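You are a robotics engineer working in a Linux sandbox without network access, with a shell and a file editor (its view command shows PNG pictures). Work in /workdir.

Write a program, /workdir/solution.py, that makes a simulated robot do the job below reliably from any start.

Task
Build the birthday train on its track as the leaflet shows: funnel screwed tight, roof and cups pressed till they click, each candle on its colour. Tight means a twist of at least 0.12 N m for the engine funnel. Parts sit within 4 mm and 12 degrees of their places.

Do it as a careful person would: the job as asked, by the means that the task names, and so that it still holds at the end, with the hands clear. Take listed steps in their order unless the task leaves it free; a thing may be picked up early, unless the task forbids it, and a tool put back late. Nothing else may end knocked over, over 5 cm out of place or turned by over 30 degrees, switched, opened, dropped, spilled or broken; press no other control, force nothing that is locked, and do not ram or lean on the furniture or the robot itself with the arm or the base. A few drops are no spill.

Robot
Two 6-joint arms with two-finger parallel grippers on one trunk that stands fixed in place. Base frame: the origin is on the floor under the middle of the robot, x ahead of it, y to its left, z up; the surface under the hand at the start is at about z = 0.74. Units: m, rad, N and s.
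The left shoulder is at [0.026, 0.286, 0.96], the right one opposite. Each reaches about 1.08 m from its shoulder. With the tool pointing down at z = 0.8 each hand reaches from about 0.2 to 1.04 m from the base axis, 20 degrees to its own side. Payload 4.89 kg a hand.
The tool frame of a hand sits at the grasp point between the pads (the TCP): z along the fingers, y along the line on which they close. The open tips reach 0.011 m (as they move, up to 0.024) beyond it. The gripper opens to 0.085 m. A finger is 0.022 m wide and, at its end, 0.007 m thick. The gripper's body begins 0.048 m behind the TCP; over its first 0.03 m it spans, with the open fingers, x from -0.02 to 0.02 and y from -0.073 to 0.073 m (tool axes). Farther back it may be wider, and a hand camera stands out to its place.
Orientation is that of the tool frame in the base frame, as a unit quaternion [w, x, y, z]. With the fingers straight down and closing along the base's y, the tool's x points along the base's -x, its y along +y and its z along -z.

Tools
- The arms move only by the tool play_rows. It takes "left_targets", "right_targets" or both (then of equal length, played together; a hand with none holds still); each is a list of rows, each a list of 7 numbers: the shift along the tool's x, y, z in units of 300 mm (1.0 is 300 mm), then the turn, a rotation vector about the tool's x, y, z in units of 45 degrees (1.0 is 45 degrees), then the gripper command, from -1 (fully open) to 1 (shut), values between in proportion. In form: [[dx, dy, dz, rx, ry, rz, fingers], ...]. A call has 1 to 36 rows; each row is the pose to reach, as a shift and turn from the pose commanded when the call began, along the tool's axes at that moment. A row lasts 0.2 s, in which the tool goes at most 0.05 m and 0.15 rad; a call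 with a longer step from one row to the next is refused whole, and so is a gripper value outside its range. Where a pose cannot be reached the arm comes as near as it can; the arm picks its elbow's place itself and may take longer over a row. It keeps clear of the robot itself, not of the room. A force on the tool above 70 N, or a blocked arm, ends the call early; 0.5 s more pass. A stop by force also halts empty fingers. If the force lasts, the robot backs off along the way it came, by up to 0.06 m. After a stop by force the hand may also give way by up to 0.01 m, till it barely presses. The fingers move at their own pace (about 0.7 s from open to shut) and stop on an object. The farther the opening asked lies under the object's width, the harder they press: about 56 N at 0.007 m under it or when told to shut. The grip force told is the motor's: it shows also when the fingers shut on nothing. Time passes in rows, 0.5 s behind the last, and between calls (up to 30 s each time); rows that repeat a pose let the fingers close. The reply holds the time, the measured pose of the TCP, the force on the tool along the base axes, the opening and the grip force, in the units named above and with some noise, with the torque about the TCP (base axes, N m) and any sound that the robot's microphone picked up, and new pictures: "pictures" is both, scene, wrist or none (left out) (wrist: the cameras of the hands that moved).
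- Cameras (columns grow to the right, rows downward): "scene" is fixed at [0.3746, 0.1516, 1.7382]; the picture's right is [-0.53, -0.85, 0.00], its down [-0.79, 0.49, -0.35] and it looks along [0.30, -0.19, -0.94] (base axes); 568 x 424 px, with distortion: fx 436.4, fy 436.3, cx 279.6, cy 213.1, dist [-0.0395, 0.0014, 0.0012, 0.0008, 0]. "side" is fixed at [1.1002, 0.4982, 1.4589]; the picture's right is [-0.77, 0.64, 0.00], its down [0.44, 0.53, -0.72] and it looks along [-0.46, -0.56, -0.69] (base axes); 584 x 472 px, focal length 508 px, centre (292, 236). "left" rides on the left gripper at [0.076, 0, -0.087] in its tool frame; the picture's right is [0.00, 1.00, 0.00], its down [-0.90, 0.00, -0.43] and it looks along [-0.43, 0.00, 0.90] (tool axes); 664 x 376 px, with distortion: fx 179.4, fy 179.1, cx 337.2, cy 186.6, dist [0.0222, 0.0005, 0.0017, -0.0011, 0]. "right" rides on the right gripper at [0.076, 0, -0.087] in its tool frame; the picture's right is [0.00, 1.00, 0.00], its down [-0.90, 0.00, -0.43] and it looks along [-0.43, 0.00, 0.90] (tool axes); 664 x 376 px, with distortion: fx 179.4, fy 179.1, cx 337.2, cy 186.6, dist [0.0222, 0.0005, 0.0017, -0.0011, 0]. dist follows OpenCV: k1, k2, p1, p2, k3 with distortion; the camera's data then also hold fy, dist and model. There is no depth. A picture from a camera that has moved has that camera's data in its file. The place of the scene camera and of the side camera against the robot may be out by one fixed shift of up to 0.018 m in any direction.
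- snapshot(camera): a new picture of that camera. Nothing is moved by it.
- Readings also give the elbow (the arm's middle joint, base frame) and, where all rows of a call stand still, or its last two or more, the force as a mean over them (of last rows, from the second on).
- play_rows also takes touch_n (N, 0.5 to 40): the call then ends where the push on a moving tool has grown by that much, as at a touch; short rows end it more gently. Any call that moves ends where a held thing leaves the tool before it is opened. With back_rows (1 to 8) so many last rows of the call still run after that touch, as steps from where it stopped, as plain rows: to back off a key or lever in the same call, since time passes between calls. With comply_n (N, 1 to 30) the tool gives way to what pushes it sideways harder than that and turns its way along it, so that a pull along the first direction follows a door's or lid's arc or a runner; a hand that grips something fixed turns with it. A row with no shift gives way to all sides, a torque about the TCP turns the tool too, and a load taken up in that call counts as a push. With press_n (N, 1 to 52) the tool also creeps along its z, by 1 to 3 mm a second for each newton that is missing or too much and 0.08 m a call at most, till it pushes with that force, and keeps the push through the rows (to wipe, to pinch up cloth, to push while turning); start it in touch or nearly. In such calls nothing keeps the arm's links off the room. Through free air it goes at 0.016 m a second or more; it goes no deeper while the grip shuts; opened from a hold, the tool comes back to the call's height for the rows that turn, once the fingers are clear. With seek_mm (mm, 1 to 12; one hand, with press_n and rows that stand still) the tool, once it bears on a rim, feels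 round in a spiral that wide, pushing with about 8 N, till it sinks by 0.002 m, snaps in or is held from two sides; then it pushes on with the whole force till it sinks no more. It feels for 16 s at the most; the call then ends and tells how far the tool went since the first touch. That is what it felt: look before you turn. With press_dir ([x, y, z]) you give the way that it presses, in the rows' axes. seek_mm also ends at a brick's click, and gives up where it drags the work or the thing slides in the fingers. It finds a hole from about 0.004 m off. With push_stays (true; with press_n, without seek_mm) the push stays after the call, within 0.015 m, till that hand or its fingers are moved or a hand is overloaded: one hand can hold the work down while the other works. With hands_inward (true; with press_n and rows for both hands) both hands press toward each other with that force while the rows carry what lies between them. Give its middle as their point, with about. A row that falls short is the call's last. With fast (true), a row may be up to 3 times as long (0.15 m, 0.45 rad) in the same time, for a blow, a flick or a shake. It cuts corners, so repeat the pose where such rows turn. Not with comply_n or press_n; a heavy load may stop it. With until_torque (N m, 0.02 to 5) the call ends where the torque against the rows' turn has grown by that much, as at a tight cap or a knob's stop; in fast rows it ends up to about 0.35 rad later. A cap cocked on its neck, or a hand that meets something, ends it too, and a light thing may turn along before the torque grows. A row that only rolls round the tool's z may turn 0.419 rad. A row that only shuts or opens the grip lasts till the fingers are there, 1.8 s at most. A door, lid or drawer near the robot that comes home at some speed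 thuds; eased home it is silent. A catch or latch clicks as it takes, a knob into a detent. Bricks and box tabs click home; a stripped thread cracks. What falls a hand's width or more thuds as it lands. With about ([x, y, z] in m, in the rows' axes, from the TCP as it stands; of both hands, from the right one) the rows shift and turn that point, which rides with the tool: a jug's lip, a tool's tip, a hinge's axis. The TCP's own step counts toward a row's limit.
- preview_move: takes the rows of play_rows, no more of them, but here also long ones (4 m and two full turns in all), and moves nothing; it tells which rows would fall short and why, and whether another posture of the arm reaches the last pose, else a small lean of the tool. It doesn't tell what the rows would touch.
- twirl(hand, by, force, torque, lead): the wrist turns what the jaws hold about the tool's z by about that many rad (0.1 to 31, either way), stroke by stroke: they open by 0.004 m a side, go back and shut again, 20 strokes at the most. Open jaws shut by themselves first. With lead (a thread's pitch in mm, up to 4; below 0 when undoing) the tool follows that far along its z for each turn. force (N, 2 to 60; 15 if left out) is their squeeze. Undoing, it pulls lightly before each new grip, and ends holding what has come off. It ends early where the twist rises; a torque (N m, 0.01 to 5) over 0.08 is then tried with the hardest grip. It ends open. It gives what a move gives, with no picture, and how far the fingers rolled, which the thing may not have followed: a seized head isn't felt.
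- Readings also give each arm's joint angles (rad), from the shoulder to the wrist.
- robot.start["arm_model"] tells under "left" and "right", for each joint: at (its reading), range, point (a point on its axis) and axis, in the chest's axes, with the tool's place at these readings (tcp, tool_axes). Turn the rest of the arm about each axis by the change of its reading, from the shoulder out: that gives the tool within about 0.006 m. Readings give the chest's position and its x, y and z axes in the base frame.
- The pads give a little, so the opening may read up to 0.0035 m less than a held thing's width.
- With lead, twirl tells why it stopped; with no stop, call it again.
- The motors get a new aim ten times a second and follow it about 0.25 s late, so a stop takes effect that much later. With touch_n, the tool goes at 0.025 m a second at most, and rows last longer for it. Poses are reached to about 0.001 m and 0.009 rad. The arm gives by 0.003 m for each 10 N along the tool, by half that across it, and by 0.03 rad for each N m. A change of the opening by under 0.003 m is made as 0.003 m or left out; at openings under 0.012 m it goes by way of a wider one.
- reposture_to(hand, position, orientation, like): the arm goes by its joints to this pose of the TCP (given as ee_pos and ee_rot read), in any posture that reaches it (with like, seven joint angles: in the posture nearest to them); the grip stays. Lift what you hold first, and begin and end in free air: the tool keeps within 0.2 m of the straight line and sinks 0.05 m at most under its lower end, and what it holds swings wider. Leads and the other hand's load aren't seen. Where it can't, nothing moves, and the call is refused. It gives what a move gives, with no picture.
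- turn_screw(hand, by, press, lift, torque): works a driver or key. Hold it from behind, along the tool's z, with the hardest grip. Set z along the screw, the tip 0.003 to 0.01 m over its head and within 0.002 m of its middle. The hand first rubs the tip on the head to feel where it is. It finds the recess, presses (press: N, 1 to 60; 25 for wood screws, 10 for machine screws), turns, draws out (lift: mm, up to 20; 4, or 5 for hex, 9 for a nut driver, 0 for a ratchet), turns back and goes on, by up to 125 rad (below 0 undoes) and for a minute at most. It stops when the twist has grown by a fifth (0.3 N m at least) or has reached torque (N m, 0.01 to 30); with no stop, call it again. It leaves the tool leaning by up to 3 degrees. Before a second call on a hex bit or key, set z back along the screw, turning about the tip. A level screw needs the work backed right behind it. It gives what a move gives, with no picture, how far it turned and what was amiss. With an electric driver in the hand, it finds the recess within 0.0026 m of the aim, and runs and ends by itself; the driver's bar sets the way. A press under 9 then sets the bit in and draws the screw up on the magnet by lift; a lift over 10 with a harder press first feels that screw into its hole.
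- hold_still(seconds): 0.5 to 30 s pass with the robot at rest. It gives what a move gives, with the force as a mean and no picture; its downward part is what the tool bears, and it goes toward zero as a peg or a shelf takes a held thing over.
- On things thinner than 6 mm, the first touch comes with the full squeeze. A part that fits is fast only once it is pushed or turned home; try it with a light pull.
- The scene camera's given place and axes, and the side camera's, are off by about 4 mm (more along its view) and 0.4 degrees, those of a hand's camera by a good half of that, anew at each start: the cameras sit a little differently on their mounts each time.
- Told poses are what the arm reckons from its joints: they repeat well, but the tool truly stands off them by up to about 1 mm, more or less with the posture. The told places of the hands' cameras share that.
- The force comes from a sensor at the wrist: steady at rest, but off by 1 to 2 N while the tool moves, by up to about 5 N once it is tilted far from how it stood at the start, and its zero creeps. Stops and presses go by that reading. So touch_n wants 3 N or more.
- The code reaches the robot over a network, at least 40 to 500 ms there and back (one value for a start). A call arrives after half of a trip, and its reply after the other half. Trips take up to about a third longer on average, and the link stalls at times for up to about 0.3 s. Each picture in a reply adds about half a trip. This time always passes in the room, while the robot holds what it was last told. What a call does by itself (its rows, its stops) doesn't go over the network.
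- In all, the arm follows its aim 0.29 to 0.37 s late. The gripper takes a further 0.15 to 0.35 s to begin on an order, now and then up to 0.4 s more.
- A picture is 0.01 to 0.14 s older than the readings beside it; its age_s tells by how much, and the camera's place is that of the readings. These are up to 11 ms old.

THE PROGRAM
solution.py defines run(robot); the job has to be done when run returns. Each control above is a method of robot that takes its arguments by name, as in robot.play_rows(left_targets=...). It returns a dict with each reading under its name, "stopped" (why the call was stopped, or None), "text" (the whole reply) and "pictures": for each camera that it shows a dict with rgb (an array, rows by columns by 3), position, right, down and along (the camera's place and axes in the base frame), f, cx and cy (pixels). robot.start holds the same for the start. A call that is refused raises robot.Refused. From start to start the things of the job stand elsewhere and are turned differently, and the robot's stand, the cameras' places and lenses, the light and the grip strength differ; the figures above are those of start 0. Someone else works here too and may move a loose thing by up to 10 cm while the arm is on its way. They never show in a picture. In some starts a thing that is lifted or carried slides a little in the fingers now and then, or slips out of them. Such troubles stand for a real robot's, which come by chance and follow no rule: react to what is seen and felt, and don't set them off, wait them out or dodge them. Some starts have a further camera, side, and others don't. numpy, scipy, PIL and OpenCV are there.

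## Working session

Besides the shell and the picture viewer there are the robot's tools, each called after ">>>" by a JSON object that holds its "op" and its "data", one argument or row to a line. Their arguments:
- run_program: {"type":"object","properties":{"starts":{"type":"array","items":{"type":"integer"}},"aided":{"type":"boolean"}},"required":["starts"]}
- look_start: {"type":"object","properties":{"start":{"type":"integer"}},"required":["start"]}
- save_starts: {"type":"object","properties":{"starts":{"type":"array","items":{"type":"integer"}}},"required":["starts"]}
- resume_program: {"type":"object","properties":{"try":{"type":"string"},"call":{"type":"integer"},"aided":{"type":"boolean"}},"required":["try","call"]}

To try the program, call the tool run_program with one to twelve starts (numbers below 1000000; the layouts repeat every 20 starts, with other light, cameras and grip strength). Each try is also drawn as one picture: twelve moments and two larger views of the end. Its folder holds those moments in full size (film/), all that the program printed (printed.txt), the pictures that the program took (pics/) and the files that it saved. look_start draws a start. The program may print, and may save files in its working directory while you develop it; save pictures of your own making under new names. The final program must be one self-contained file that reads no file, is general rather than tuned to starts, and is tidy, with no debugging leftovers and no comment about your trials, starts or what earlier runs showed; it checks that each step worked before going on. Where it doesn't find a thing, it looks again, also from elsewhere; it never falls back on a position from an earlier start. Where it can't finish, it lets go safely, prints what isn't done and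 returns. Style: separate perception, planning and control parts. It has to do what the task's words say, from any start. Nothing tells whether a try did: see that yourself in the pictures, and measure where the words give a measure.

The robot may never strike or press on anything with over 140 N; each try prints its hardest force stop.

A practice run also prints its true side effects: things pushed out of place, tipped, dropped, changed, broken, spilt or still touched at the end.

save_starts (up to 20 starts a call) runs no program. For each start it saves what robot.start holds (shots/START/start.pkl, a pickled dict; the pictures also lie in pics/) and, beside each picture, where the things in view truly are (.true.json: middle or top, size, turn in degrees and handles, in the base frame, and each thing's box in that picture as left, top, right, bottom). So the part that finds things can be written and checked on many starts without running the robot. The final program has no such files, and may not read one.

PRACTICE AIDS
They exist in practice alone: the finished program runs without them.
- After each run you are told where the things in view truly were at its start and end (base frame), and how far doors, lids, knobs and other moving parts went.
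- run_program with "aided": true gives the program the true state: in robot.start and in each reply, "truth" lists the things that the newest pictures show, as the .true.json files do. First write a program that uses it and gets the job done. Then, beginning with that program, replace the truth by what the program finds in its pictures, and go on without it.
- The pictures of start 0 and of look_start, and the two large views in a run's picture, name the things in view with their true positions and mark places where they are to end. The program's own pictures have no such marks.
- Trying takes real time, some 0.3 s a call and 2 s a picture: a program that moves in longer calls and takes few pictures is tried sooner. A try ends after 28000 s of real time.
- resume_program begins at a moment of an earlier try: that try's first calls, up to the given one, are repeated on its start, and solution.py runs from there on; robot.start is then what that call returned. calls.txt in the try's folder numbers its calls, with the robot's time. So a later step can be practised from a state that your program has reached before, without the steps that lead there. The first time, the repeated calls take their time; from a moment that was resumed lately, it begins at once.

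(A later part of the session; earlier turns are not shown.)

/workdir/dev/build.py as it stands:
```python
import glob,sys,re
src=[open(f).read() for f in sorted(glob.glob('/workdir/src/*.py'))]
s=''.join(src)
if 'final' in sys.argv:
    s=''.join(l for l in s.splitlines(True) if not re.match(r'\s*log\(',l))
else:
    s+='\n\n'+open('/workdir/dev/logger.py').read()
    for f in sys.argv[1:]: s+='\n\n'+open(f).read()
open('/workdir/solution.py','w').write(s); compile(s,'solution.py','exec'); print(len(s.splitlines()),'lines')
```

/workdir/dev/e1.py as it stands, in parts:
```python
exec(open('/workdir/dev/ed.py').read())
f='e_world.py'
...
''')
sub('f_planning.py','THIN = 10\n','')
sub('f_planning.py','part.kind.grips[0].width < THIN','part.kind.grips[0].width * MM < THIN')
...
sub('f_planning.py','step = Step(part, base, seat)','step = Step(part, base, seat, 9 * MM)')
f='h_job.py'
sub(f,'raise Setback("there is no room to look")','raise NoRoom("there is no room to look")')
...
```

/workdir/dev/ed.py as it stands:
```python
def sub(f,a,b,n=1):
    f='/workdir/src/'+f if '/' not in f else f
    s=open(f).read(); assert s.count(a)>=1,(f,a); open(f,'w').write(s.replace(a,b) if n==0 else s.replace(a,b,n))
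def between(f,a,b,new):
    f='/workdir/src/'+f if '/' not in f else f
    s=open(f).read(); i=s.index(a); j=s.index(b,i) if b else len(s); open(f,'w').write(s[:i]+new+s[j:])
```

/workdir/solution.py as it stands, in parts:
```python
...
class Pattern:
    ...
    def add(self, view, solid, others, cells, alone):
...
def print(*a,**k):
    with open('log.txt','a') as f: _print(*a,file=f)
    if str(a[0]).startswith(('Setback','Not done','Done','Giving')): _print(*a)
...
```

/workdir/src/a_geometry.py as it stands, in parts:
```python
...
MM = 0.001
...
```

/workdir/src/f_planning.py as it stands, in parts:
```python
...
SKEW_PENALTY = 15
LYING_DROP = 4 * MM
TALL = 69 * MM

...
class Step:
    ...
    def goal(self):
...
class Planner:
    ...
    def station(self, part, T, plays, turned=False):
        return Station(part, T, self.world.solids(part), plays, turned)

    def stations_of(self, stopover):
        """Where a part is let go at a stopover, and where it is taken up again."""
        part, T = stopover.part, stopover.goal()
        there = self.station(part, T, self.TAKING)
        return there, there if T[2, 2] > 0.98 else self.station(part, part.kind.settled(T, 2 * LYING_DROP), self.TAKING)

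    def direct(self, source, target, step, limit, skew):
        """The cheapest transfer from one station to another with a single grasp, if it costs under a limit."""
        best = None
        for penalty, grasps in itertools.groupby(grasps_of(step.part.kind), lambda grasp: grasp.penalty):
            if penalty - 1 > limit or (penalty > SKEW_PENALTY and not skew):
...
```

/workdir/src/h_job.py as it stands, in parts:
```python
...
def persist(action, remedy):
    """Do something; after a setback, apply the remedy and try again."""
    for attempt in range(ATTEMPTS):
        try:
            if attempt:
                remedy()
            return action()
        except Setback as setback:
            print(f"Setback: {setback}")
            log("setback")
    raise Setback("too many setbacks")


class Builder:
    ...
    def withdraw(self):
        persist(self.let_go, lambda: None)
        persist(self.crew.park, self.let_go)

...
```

View /workdir/view/a.png

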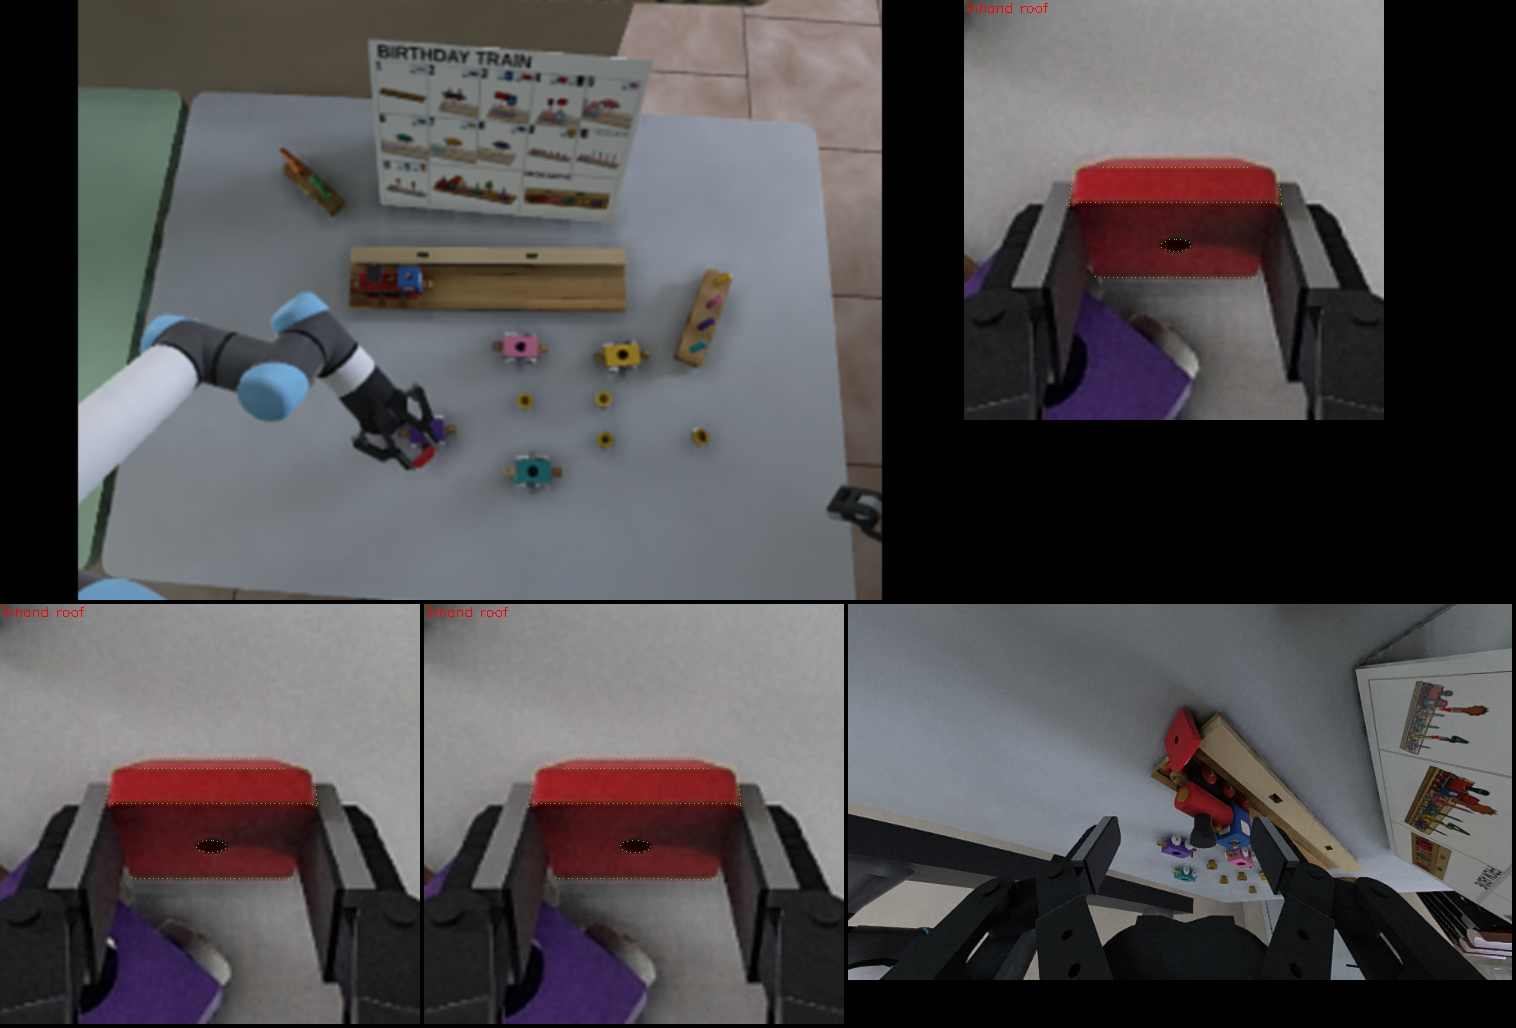

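```bash
cd /workdir && python - <<'EOF'
exec(open('dev/ed.py').read())
sub('f_planning.py','''        """Where a part is let go at a stopover, and where it is taken up again."""
        part, T = stopover.part, stopover.goal()
        there = self.station(part, T, self.TAKING)
''','''        """Where a part is let go at a stopover, and where it is taken up again.

        Something may have been moved to a free spot, so the hand feels its way down to it from high up.
        """
        part, T = stopover.part, stopover.goal()
        there = self.station(part, T, self.TAKING)
        if not stopover.base:
            there.lift = STOPOVER_LIFT
''')
sub('f_planning.py','LYING_DROP = 4 * MM\n','LYING_DROP, STOPOVER_LIFT = 4 * MM, 55 * MM\n')
EOF
python dev/build.py; cat dev/t4.py | head -50; awk 'length>120{print FILENAME": "FNR": "length}' src/*.py
```

```text
2500 lines
# Monte Carlo of the planner: t4.py mode seed n [part indices]
exec(open('/workdir/dev/dumps.py').read())
import collections
mode=sys.argv[1]; rng=np.random.default_rng(int(sys.argv[2])); n=int(sys.argv[3]); ks=list(map(int,sys.argv[4:])) or list(range(19))
F={}
for f in sorted([min(glob.glob(d+'/state*.pkl'),key=lambda f:int(f.split('state')[1][:-4])) for d in glob.glob('runs/01[5-9]_start*')+glob.glob('runs/02*_start*') if glob.glob(d+'/state[23][0-9].pkl')]): F[int(f.split('start')[1].split('/')[0])%20]=f
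res=collections.defaultdict(list)
def solve(P,step):
    out=[]; t0=time.process_time()
    for i in range(6):
        try: p=P.plan(step)
        except NoGrasp:
            try: h,T,sh=P.dragging(step.part)
            except Setback: out.append('!!'); break
            out.append(f'drag{tl(T)}'+fv(sh[:2],d=0)); step.part.put(shifted(step.part.pose,sh)); continue
        out.append(f"{p.hand.side[0]}{p.grasp.grip.axis}{p.grasp.grip.width:.0f}p{p.grasp.penalty:.0f}:{tl(p.pick.tool)}/{tl(p.place.tool)}")
        if p.step is step: break
        p.step.part.put(p.place.part if p.step.base else p.step.part.kind.settled(p.place.part,.008),p.step.base)
    else: out.append('!!loop')
    return out,time.process_time()-t0
if mode=='plain':
    for L in sorted(F):
        w,N,H,steps=load_state(F[L]); P=Planner(w,H); o=[]; T=0
        for s in steps:
            out,t=solve(P,s); T+=t; s.part.put(s.goal(),s.base)
            if len(out)>1 or not out[0].endswith('p0:0/0'): o.append(s.part.name+' '+'>'.join(out))
        print(L,round(T),o,flush=True)
    sys.exit()
for i in range(n):
    L=rng.choice(sorted(F)); k=ks[i%len(ks)]; w,N,H,steps=load_state(F[L]); P=Planner(w,H)
    for s in steps[:k]: s.part.put(s.goal(),s.base)
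    s=steps[k]; t=s.part
    if mode=='move' and t.base: continue
    for _ in range(200):
        a=rng.uniform(0,7); r=rng.uniform(.04,.1); ri=0
        if mode=='any':
            side=rng.choice([-1,1]); c=apply(w.leaflet.pose,(.217+side*(.217+rng.uniform(.02,.16)),rng.uniform(-.08,.16),0))
            if t.base: t=t.base
            T=pose((0,0,.74),turn_z(a if t not in w.racks else heading(t.pose)+rng.uniform(-.4,.4))); T=shifted(T,(c-apply(T,t.solid.centre))*(1,1,0))
            if min(np.linalg.norm((c-h.arm.base)[:2]) for h in H)>1.03 or touches(t.solid,T,[(o.solid,o.pose) for o in w.things if o is not t and o.base is not t],.015): continue
            break
        elif mode=='move': T=nudged(t.pose,np.array([r*np.cos(a),r*np.sin(a),0,0,0,rng.uniform(-.3,.3)]),t.middle)
        else:
            ri=rng.integers(1,len(t.kind.rests)); c=t.middle+rng.uniform(0,1)*(s.goal()[:3,3]-t.middle)+rng.normal(0,.02,3)
            T=pose((0,0,.74),turn_z(a))@t.kind.rests[ri]; T=shifted(T,(c-apply(T,t.solid.centre))*(1,1,0))
        c=apply(T,t.solid.centre)
        if not touches(t.solid,T,w.solids(t),.003) and .36<c[0]<1.1 and -.56<c[1]<.5: break
    else: continue
    t.put(T); out,tt=solve(P,s); t=s.part; name=t.name.split()[-1] if 'cup' not in t.name else 'cup'
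    res[name,ri].append(('!!' not in out[-1],len(out),tt))
```

```bash
cd /workdir && export OMP_NUM_THREADS=1; (timeout 550 python dev/t4.py plain 0 0 > /tmp/p1.txt 2>&1 &) ; timeout 550 python dev/t4.py drop 5 57 > /tmp/p2.txt 2>&1; cut -c1-220 /tmp/p1.txt; tail -45 /tmp/p2.txt | cut -c1-160
```

```text
0 3 ['cab ly34p0:20/20', 'number ly8p0:30/30']
1 1 ['number ly8p0:10/10']
2 31 ['cup 1 ry27p0:10/0>ry27p0:0/0', 'number ry8p0:10/10']
3 1 ['number ly8p0:10/10>ry8p0:0/0']
4 1 ['pink candle ry12p0:10/10', 'number ly8p0:20/20']
5 2 ['number ly8p0:0/0>ry8p0:0/0', 'sun ly8p0:10/10']
6 2 ['cab ly34p0:10/10', 'funnel ly26p0:20/20>ly26p0:0/0', 'roof ly42p1:10/10', 'number ly8p0:10/10>ry8p0:10/10', 'sun lx49p2:20/20']
7 1 ['roof ly42p1:0/0', 'number ly8p0:30/30']
8 2 ['cup 1 ry27p4:10/10', 'pink candle ry12p0:10/10', 'number ly8p0:30/30', 'sun ly8p0:10/10']
9 1 ['number ly8p0:30/30']
10 1 []
11 1 ['number ly8p0:0/0>ry8p0:30/30']
12 1 ['number ry8p0:10/10']
13 1 []
14 2 ['chassis ly10p2:10/10', 'cab ry34p0:10/10', 'boiler ly33p0:10/10', 'roof ly42p1:10/10', 'pink wagon ry47p0:30/30>ry47p0:0/0', 'number ly8p0:10/10>ry8p0:0/0', 'sun lx49p2:30/30']
15 2 ['teal wagon lx56p3:10/10']
16 1 ['number ly8p0:10/10']
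17 2 ['boiler lx64p2:10/10>ly33p0:0/0', 'purple wagon ry34p2:10/10', 'number ly8p0:20/20']
18 2 ['cab ly34p0:14/10>ly34p0:0/0', 'funnel ly26p0:10/10>ly26p0:0/0', 'number ry8p0:10/10']
19 1 ['number ly8p0:20/20']
5 12 pink wagon 3 [ 0.243 -0.241] [ 0.679 -0.147  0.754] 37 ['rx56p3:40/41', 'rx56p3:49/50'] 31.1
10 17 cup 2 3 [ 0.413 -0.207] [ 0.702 -0.174  0.749] 20 ['ly18p6:60/31', 'ry27p0:41/50', 'ry27p0:0/0'] 25.1
21 10 boiler 5 [-0.141 -0.093] [0.767 0.308 0.756] -109 ['ly33p0:31/50', 'ly33p0:50/40', 'ly33p0:0/0'] 26.7
24 2 pink wagon 3 [ 0.094 -0.283] [ 0.594 -0.037  0.754] -161 ['lx56p3:40/41', 'rx56p3:49/50', 'ry47p0:0/0'] 32.1
26 14 yellow wagon 3 [ 0.476 -0.299] [ 0.693 -0.289  0.754] 40 ['rx56p3:40/41', 'rx56p3:49/50'] 30.8
29 7 cup 2 3 [ 0.51  -0.277] [ 0.594 -0.348  0.749] -80 ['ry18p6:60/31', 'ry27p0:41/50', 'ry27p0:0/0'] 25.5
46 8 purple wagon 3 [ 0.244 -0.175] [ 0.753 -0.112  0.754] -122 ['rx56p3:40/41', 'rx56p3:49/50', 'ry47p0:0/0'] 30.7
48 12 cup 2 3 [ 0.182 -0.215] [ 0.705 -0.087  0.749] -151 ['ry18p6:60/31', 'ry27p0:41/50', 'ry27p0:0/0'] 26.5
('boiler', np.int64(2)) n 1 ok 1 transfers 3.0 cpu 4.7 max 4.7
('boiler', np.int64(3)) n 1 ok 1 transfers 1.0 cpu 0.9 max 0.9
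('boiler', np.int64(5)) n 1 ok 1 transfers 3.0 cpu 26.7 max 26.7
('cab', np.int64(1)) n 3 ok 3 transfers 1.7 cpu 2.7 max 4.0
('candle', np.int64(1)) n 12 ok 12 transfers 1.7 cpu 4.6 max 7.3
('chassis', np.int64(1)) n 1 ok 1 transfers 2.0 cpu 2.5 max 2.5
('chassis', np.int64(2)) n 2 ok 2 transfers 3.0 cpu 3.4 max 4.5
('cup', np.int64(1)) n 2 ok 2 transfers 2.0 cpu 9.0 max 11.5
('cup', np.int64(2)) n 4 ok 4 transfers 2.2 cpu 8.7 max 12.0
('cup', np.int64(3)) n 6 ok 6 transfers 3.0 cpu 25.0 max 26.5
('funnel', np.int64(1)) n 3 ok 3 transfers 2.0 cpu 4.3 max 6.9
('number', np.int64(2)) n 1 ok 1 transfers 3.0 cpu 9.0 max 9.0
('roof', np.int64(1)) n 1 ok 1 transfers 1.0 cpu 1.2 max 1.2
('roof', np.int64(2)) n 2 ok 2 transfers 2.5 cpu 7.4 max 10.6
('sun', np.int64(1)) n 3 ok 3 transfers 3.3 cpu 10.9 max 13.0
('wagon', np.int64(1)) n 5 ok 5 transfers 1.2 cpu 2.8 max 5.7
('wagon', np.int64(2)) n 3 ok 3 transfers 2.0 cpu 2.0 max 2.8
('wagon', np.int64(3)) n 4 ok 4 transfers 2.5 cpu 31.2 max 32.1
```

```bash
cd /workdir && mkdir -p old/v25 && cp src/*.py old/v25/ && python dev/build.py final && grep -n "log(\|open(\|pickle\|print(" solution.py; python - <<'EOF'
import ast,re,collections
s=open('/workdir/solution.py').read(); t=ast.parse(s)
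words=collections.Counter(re.findall(r'[A-Za-z_]\w*',s))
defs=set()
for n in ast.walk(t):
    if isinstance(n,(ast.FunctionDef,ast.ClassDef)): defs.add(n.name)
    if isinstance(n,ast.Name) and isinstance(n.ctx,ast.Store): defs.add(n.id)
    if isinstance(n,ast.Attribute) and isinstance(n.ctx,ast.Store): defs.add(n.attr)
    if isinstance(n,ast.alias): defs.add(n.asname or n.name)
    if isinstance(n,ast.arg): defs.add(n.arg)
print('once:',[d for d in defs if words[d]<2])
# locals stored but never read, args never read
for f in ast.walk(t):
    if isinstance(f,ast.FunctionDef):
        st={n.id for n in ast.walk(f) if isinstance(n,ast.Name) and isinstance(n.ctx,ast.Store)}|{a.arg for a in f.args.args}
        ld={n.id for n in ast.walk(f) if isinstance(n,ast.Name) and isinstance(n.ctx,ast.Load)}
        u=st-ld-{'_','self'}
        if u: print(f.name,u)
print(max(map(len,s.split('\n'))), len(s.split('\n')))
EOF
python -m pyflakes solution.py 2>&1 | head; sed -n 1,305p solution.py
```

```text
2376 lines
2122:            print(f"Setback: {setback}")
2374:            print(f"Giving up: {setback}")
2376:    print(f"Not done: {', '.join(undone)}" if undone else "Done: the train is built")
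once: []
120 2377
python3.13: No module named pyflakes
"""Build the birthday train on its track, in the order of the leaflet.

The file has four layers:
  shapes      solid models of the kit and the gripper, made of convex pieces
  perception  finds these models in the pictures and measures their poses
  planning    arm kinematics, collision tests and the choice of grasps
  control     motions, insertions and the checks after each step

Lengths are in metres and poses are 4x4 matrices, except in the shape
definitions, which are in millimetres.
"""
import colorsys
import contextlib
import functools
import itertools
import re
from dataclasses import dataclass, field

import cv2
import numpy as np
from scipy.linalg import block_diag
from scipy.ndimage import distance_transform_edt, gaussian_filter
from scipy.spatial import ConvexHull
from scipy.spatial.transform import Rotation

MM = 0.001
DEG = np.pi / 180
UP = np.array([0.0, 0.0, 1.0])
TABLE_Z = 0.74


# =============================================================================
# Rigid motions
# =============================================================================

def pose(position=(0, 0, 0), rotation=None):
    T = np.eye(4)
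    T[:3, 3] = position
    if rotation is not None:
        T[:3, :3] = rotation
    return T


def at(*point_mm):
    return pose(np.array(point_mm) * MM)


def turn(rotvec):
    return cv2.Rodrigues(np.asarray(rotvec, float))[0]


def turn_z(angle):
    return turn([0.0, 0.0, angle])


def rotvec_of(R):
    return Rotation.from_matrix(R[:3, :3]).as_rotvec()


def inverse(T):
    return pose(-T[:3, :3].T @ T[:3, 3], T[:3, :3].T)


def apply(T, points):
    return np.asarray(points, float) @ T[:3, :3].T + T[:3, 3]


def shifted(T, shift):
    return pose(T[:3, 3] + shift, T[:3, :3])


def raised(T, height):
    return shifted(T, height * UP)


def unit(v):
    return v / (np.linalg.norm(v, axis=-1, keepdims=True) + 1e-12)


def wrap(angle, period=2 * np.pi):
    return (angle + period / 2) % period - period / 2


def angle_between(a, b):
    return np.arccos(np.clip(unit(a) @ unit(b), -1, 1))


def turn_onto(a, b):
    """The shortest rotation that takes direction a to direction b."""
    axis = np.cross(a, b)
    return turn((unit(axis) if np.linalg.norm(axis) > 1e-9 else np.array([1.0, 0, 0])) * angle_between(a, b))


def nudged(T, delta, about):
    """A pose after a small shift (delta[:3]) and a turn (delta[3:]) about a point."""
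    R = turn(delta[3:])
    return pose(about + R @ (T[:3, 3] - about) + delta[:3], R @ T[:3, :3])


def line(A, B, step):
    """Poses from A (left out) straight to B."""
    shift, spin = (B - A)[:3, 3], rotvec_of(inverse(A) @ B)
    count = 1 + int(max(np.linalg.norm(shift) / step, np.linalg.norm(spin) / 0.13))
    return [pose(A[:3, 3] + s * shift, A[:3, :3] @ turn(s * spin)) for s in np.linspace(0, 1, count + 1)[1:]]


# =============================================================================
# Shapes
# =============================================================================

HOLE = "hole"


class Piece:
    """A convex solid through a stack of rings (mm); of material HOLE, it is cut out."""

    def __init__(self, rings, material, smooth=False):
        self.rings = rings = np.asarray(rings, float) * MM
        self.material = material
        m, n, _ = rings.shape
        ahead = np.roll(rings, -1, 1)
        caps = np.cross(rings, ahead).sum(1)[[0, -1]]
        sides = np.cross(ahead[1:] - rings[:-1], rings[1:] - ahead[:-1]).reshape(-1, 3)
        on_face = np.vstack([rings[0, 0], rings[-1, 0], rings[:-1].reshape(-1, 3)])
        normals = np.vstack([caps, sides])
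        normals /= np.linalg.norm(normals, axis=1, keepdims=True)
        normals *= np.sign(((on_face - rings.mean((0, 1))) * normals).sum(1))[:, None]
        self.normals, self.offsets = normals, (normals * on_face).sum(1)
        face = 2 + np.arange((m - 1) * n).reshape(m - 1, n)
        below = np.vstack([np.zeros(n, int), face]).ravel()
        above = np.vstack([face, np.ones(n, int)]).ravel()
        self.starts = np.vstack([rings.reshape(-1, 3), rings[:-1].reshape(-1, 3)])
        self.ends = np.vstack([ahead.reshape(-1, 3), rings[1:].reshape(-1, 3)])
        self.left = normals[np.concatenate([below, np.roll(face, 1, 1).ravel()])]
        self.right = normals[np.concatenate([above, face.ravel()])]
        self.sharp = (self.left * self.right).sum(1) < np.cos(25 * DEG)
        if smooth:
            self.sharp[m * n:] = False


def ring(outline, level, axis="z"):
    """A flat outline at `level` along an axis; it lies in the two other axes, in their order."""
    return np.insert(np.asarray(outline, float), "xyz".index(axis), level, axis=1)


def prism(outline, low, high, material, axis="z", smooth=False):
    return Piece([ring(outline, low, axis), ring(outline, high, axis)], material, smooth)


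def rectangle(x0, x1, y0, y1):
    return [(x0, y0), (x1, y0), (x1, y1), (x0, y1)]


def box(x0, x1, y0, y1, z0, z1, material):
    return prism(rectangle(x0, x1, y0, y1), z0, z1, material)


def arc(centre, radius, first, last, count):
    angles = np.linspace(first, last, count) * DEG
    return np.asarray(centre) + radius * np.stack([np.cos(angles), np.sin(angles)], 1)


def lathe(profile, material, centre=(0, 0), axis="z", sides=24):
    """A round piece from its (radius, level) profile."""
    grow = 1 + (np.pi / sides) ** 2 / 3
    return Piece([ring(arc(centre, r * grow, 0, 360, sides + 1)[:-1], z, axis) for r, z in profile],
                 material, True)


def square_post(profile, material, x=0.0):
    """A square piece from its (half width, level) profile."""
    return Piece([ring(rectangle(x - h, x + h, -h, h), z) for h, z in profile], material)


def rounded_rectangle(x0, x1, y0, y1, r):
    return np.vstack([arc((x1 - r, y1 - r), r, 0, 90, 3), arc((x0 + r, y1 - r), r, 90, 180, 3),
                      arc((x0 + r, y0 + r), r, 180, 270, 3), arc((x1 - r, y0 + r), r, 270, 360, 3)])


class Solid:
    """A union of convex pieces less its holes."""

    def __init__(self, pieces):
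        self.pieces = pieces = sorted(pieces, key=lambda p: p.material == HOLE)
        self.count = sum(p.material != HOLE for p in pieces)
        self.materials = np.array([p.material for p in pieces])
        for name in ("normals", "offsets", "starts", "ends", "left", "right", "sharp"):
            setattr(self, name, np.concatenate([getattr(p, name) for p in pieces]))
        sizes = [len(p.offsets) for p in pieces]
        self.first_face = np.cumsum([0] + sizes[:-1])
        self.piece_of_face = np.repeat(np.arange(len(pieces)), sizes)
        self.edge_of_hole = np.repeat(self.materials == HOLE, [len(p.starts) for p in pieces])
        self.vertices = np.vstack([p.rings.reshape(-1, 3) for p in pieces[:self.count]])
        self.low, self.high = self.vertices.min(0), self.vertices.max(0)
        self.centre = (self.low + self.high) / 2
        self.radius = np.linalg.norm(self.vertices - self.centre, axis=1).max()

    def outline(self):
        """Points along all edges, a few millimetres apart."""
        points = np.vstack([np.linspace(a, b, 2 + min(int(np.linalg.norm(b - a) / (4 * MM)), 24))
                            for a, b in zip(self.starts[~self.edge_of_hole], self.ends[~self.edge_of_hole])])
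        return points[np.unique(np.round(points / (2 * MM)), axis=0, return_index=True)[1]]

    def cast(self, origin, rays):
        """Distance, material and normal where unit rays from one origin first hit."""
        depth = np.full(len(rays), np.inf)
        material = np.full(len(rays), "", "U8")
        normal = np.zeros((len(rays), 3))
        to_centre = self.centre - origin
        near = np.flatnonzero(to_centre @ to_centre - (rays @ to_centre) ** 2 < self.radius ** 2)
        if not len(near):
            return depth, material, normal
        slope = (rays[near] @ self.normals.T).astype(np.float32)
        slope[np.abs(slope) < 1e-9] = 1e-9
        reach = (self.offsets - self.normals @ origin).astype(np.float32) / slope
        entering = np.where(slope < 0, reach, np.float32(-9))
        enter = np.maximum.reduceat(entering, self.first_face, 1)
        leave = np.minimum.reduceat(np.where(slope > 0, reach, np.float32(9)), self.first_face, 1)
        start = enter[:, :self.count]
        inside = np.zeros(start.shape, bool)
        for _, k in itertools.product(range(2), range(self.count, len(self.pieces))):
            cut = (enter[:, k, None] < start + 0.02 * MM) & (start < leave[:, k, None])
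            start = np.where(cut, leave[:, k, None], start)
            inside |= cut
        start = np.where((start < leave[:, :self.count] - 0.03 * MM) & (start > 0), start, np.inf)
        piece = start.argmin(1)
        rows = np.arange(len(near))
        face = np.where(self.piece_of_face == piece[:, None], entering, -99).argmax(1)
        depth[near] = start[rows, piece]
        material[near] = np.where(inside[rows, piece], HOLE, self.materials[piece])
        material[np.isinf(depth)] = ""
        normal[near] = self.normals[face]
        return depth, material, normal

    def distance(self, points):
        """A lower bound of each point's distance from the solid, holes taken as filled."""
        planes = points @ self.normals.T - self.offsets
        return np.maximum.reduceat(planes, self.first_face, 1)[:, :self.count].min(1)

    def is_near(self, points, margin):
        points = points[((points > self.low - margin) & (points < self.high + margin)).all(1)]
        return len(points) > 0 and self.distance(points).min() < margin

    def resting_on(self, down):
        """The pose in which the solid lies on a level with its side in direction `down`."""
        planes = ConvexHull(self.vertices).equations
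        plane = planes[np.argmax(planes[:, :3] @ down / -(planes[:, :3] @ self.centre + planes[:, 3]))]
        return pose(-plane[3] * UP, turn_onto(plane[:3], -UP))


def lowest(solid, T):
    return (solid.vertices @ T[2, :3]).min() + T[2, 3]


def highest(solid, T):
    return (solid.vertices @ T[2, :3]).max() + T[2, 3]


def touches(solid, T, others, margin):
    """Whether a solid comes within a margin of any of some (solid, pose) pairs."""
    back = inverse(T)
    for other, other_pose in others:
        relative = back @ other_pose
        middle = apply(relative, other.centre)
        if np.linalg.norm(middle - np.clip(middle, solid.low, solid.high)) > other.radius + margin:
            continue
        if (solid.is_near(apply(relative, other.outline), margin)
                or other.is_near(apply(inverse(relative), solid.outline), margin)):
            return True
    return False


def tip_of(gap):
    """How far the fingertips reach beyond the TCP at an opening."""
    return np.sqrt(0.0575 ** 2 - (gap / 2 - 0.0057) ** 2) - 0.033


def finger_pieces(gap_mm, grow):
    g, tip = gap_mm / 2, tip_of(gap_mm * MM) / MM
    pieces = [box(-20 - grow, 20 + grow, -74, 74, -100, -48 + grow, "black")]
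    for s in (-1, 1):
        inner = s * (g - grow / 3)
        pieces += [
            box(-11 - grow, 11 + grow, inner, s * (g + 7 + grow), tip - 38, tip + grow, "black"),
            box(-8 - grow, 8 + grow, s * (g + 5), s * (g + 14 + grow), tip - 38, tip - 5 + grow, "black"),
            prism([(inner, tip - 37 + grow), (s * (g + 31 + grow), tip - 42 + grow),
                   (s * (72 + grow), -60), (s * min(g - grow, 5), -60)], -19 - grow, 19 + grow, "black", "x")]
    return pieces


@functools.lru_cache(None)
def finger_shapes(gap_mm, grow=3):
    """What the fingers hide from the hand's own camera, in the tool frame."""
    return Solid(finger_pieces(gap_mm, grow))


@functools.lru_cache(None)
def hand_shape(gap_mm):
    """The whole hand with its camera and wrist, in the tool frame."""
    return Solid(finger_pieces(gap_mm, 0) + [
        lathe([(42, -215), (42, -98)], "black", sides=8), lathe([(60, -300), (60, -200)], "black", sides=8),
        box(-57, -20, -17, 17, -122, -84, "black"), box(20, 97, -28, 28, -120, -80, "black")])
```

```bash
cd /workdir && python - <<'EOF'
exec(open('dev/ed.py').read())
sub('h_job.py','''        except Setback as setback:
            print(f"Giving up: {setback}")
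''','''        except Exception as trouble:  # Whatever went wrong, the hands are still to let go and withdraw.
            print(f"Giving up: {trouble!r}")
''')
EOF
cp src/*.py old/v25/ && python dev/build.py final && tail -14 solution.py && grep -n "#" solution.py | grep -v "=====" | cut -c1-150 && md5sum solution.py && cp solution.py old/final_a.py
```

```text
2376 lines
            hand.twirl(-min(step.screwed + 3, THREAD_TURN), -PITCH, 2 * TWIST)
            step.screwed = 0.0
            raise Setback(f"the {step.part.name} does not run on its thread")


def run(robot):
    builder = Builder(robot)
    for stage in (builder.build, builder.withdraw):
        try:
            stage()
        except Exception as trouble:  # Whatever went wrong, the hands are still to let go and withdraw.
            print(f"Giving up: {trouble!r}")
    undone = [step.part.name for step in builder.steps if not step.done] if builder.steps else ["the whole train"]
    print(f"Not done: {', '.join(undone)}" if undone else "Done: the train is built")
33:# Rigid motions
108:# Shapes
306:# Every part has its origin at the bottom, with x toward the rear of the train.
505:# Perception: pictures, colours and model fitting
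508:# Hue (degrees) with its tolerance, then the ranges of saturation and of brightness;
509:# colours are taken relative to the grey table top.
1014:# Perception: the things on the table
1329:# Planning: reach, routes and grasps
1618:    # The play of the open fingers, the margin to other things, and what such a tight fit costs.
1624:        self.snags = []  # The lines along which the open fingers met something at the present part.
1625:        self.tight_spots = []  # Where parts lay that could not be grasped.
1752:# Control: one hand
1919:# Control: both hands
1991:# Control: looking round
2102:# Control: the job
2106:# Where a figure's slot is felt for, in mm along and across it, the likeliest spots first.
2109:# The funnel's thread, and the turn that is asked for at a time and in all.
2373:        except Exception as trouble:  # Whatever went wrong, the hands are still to let go and withdraw.
12575f52f537e826dd8a260c9e06b71a  solution.py
```

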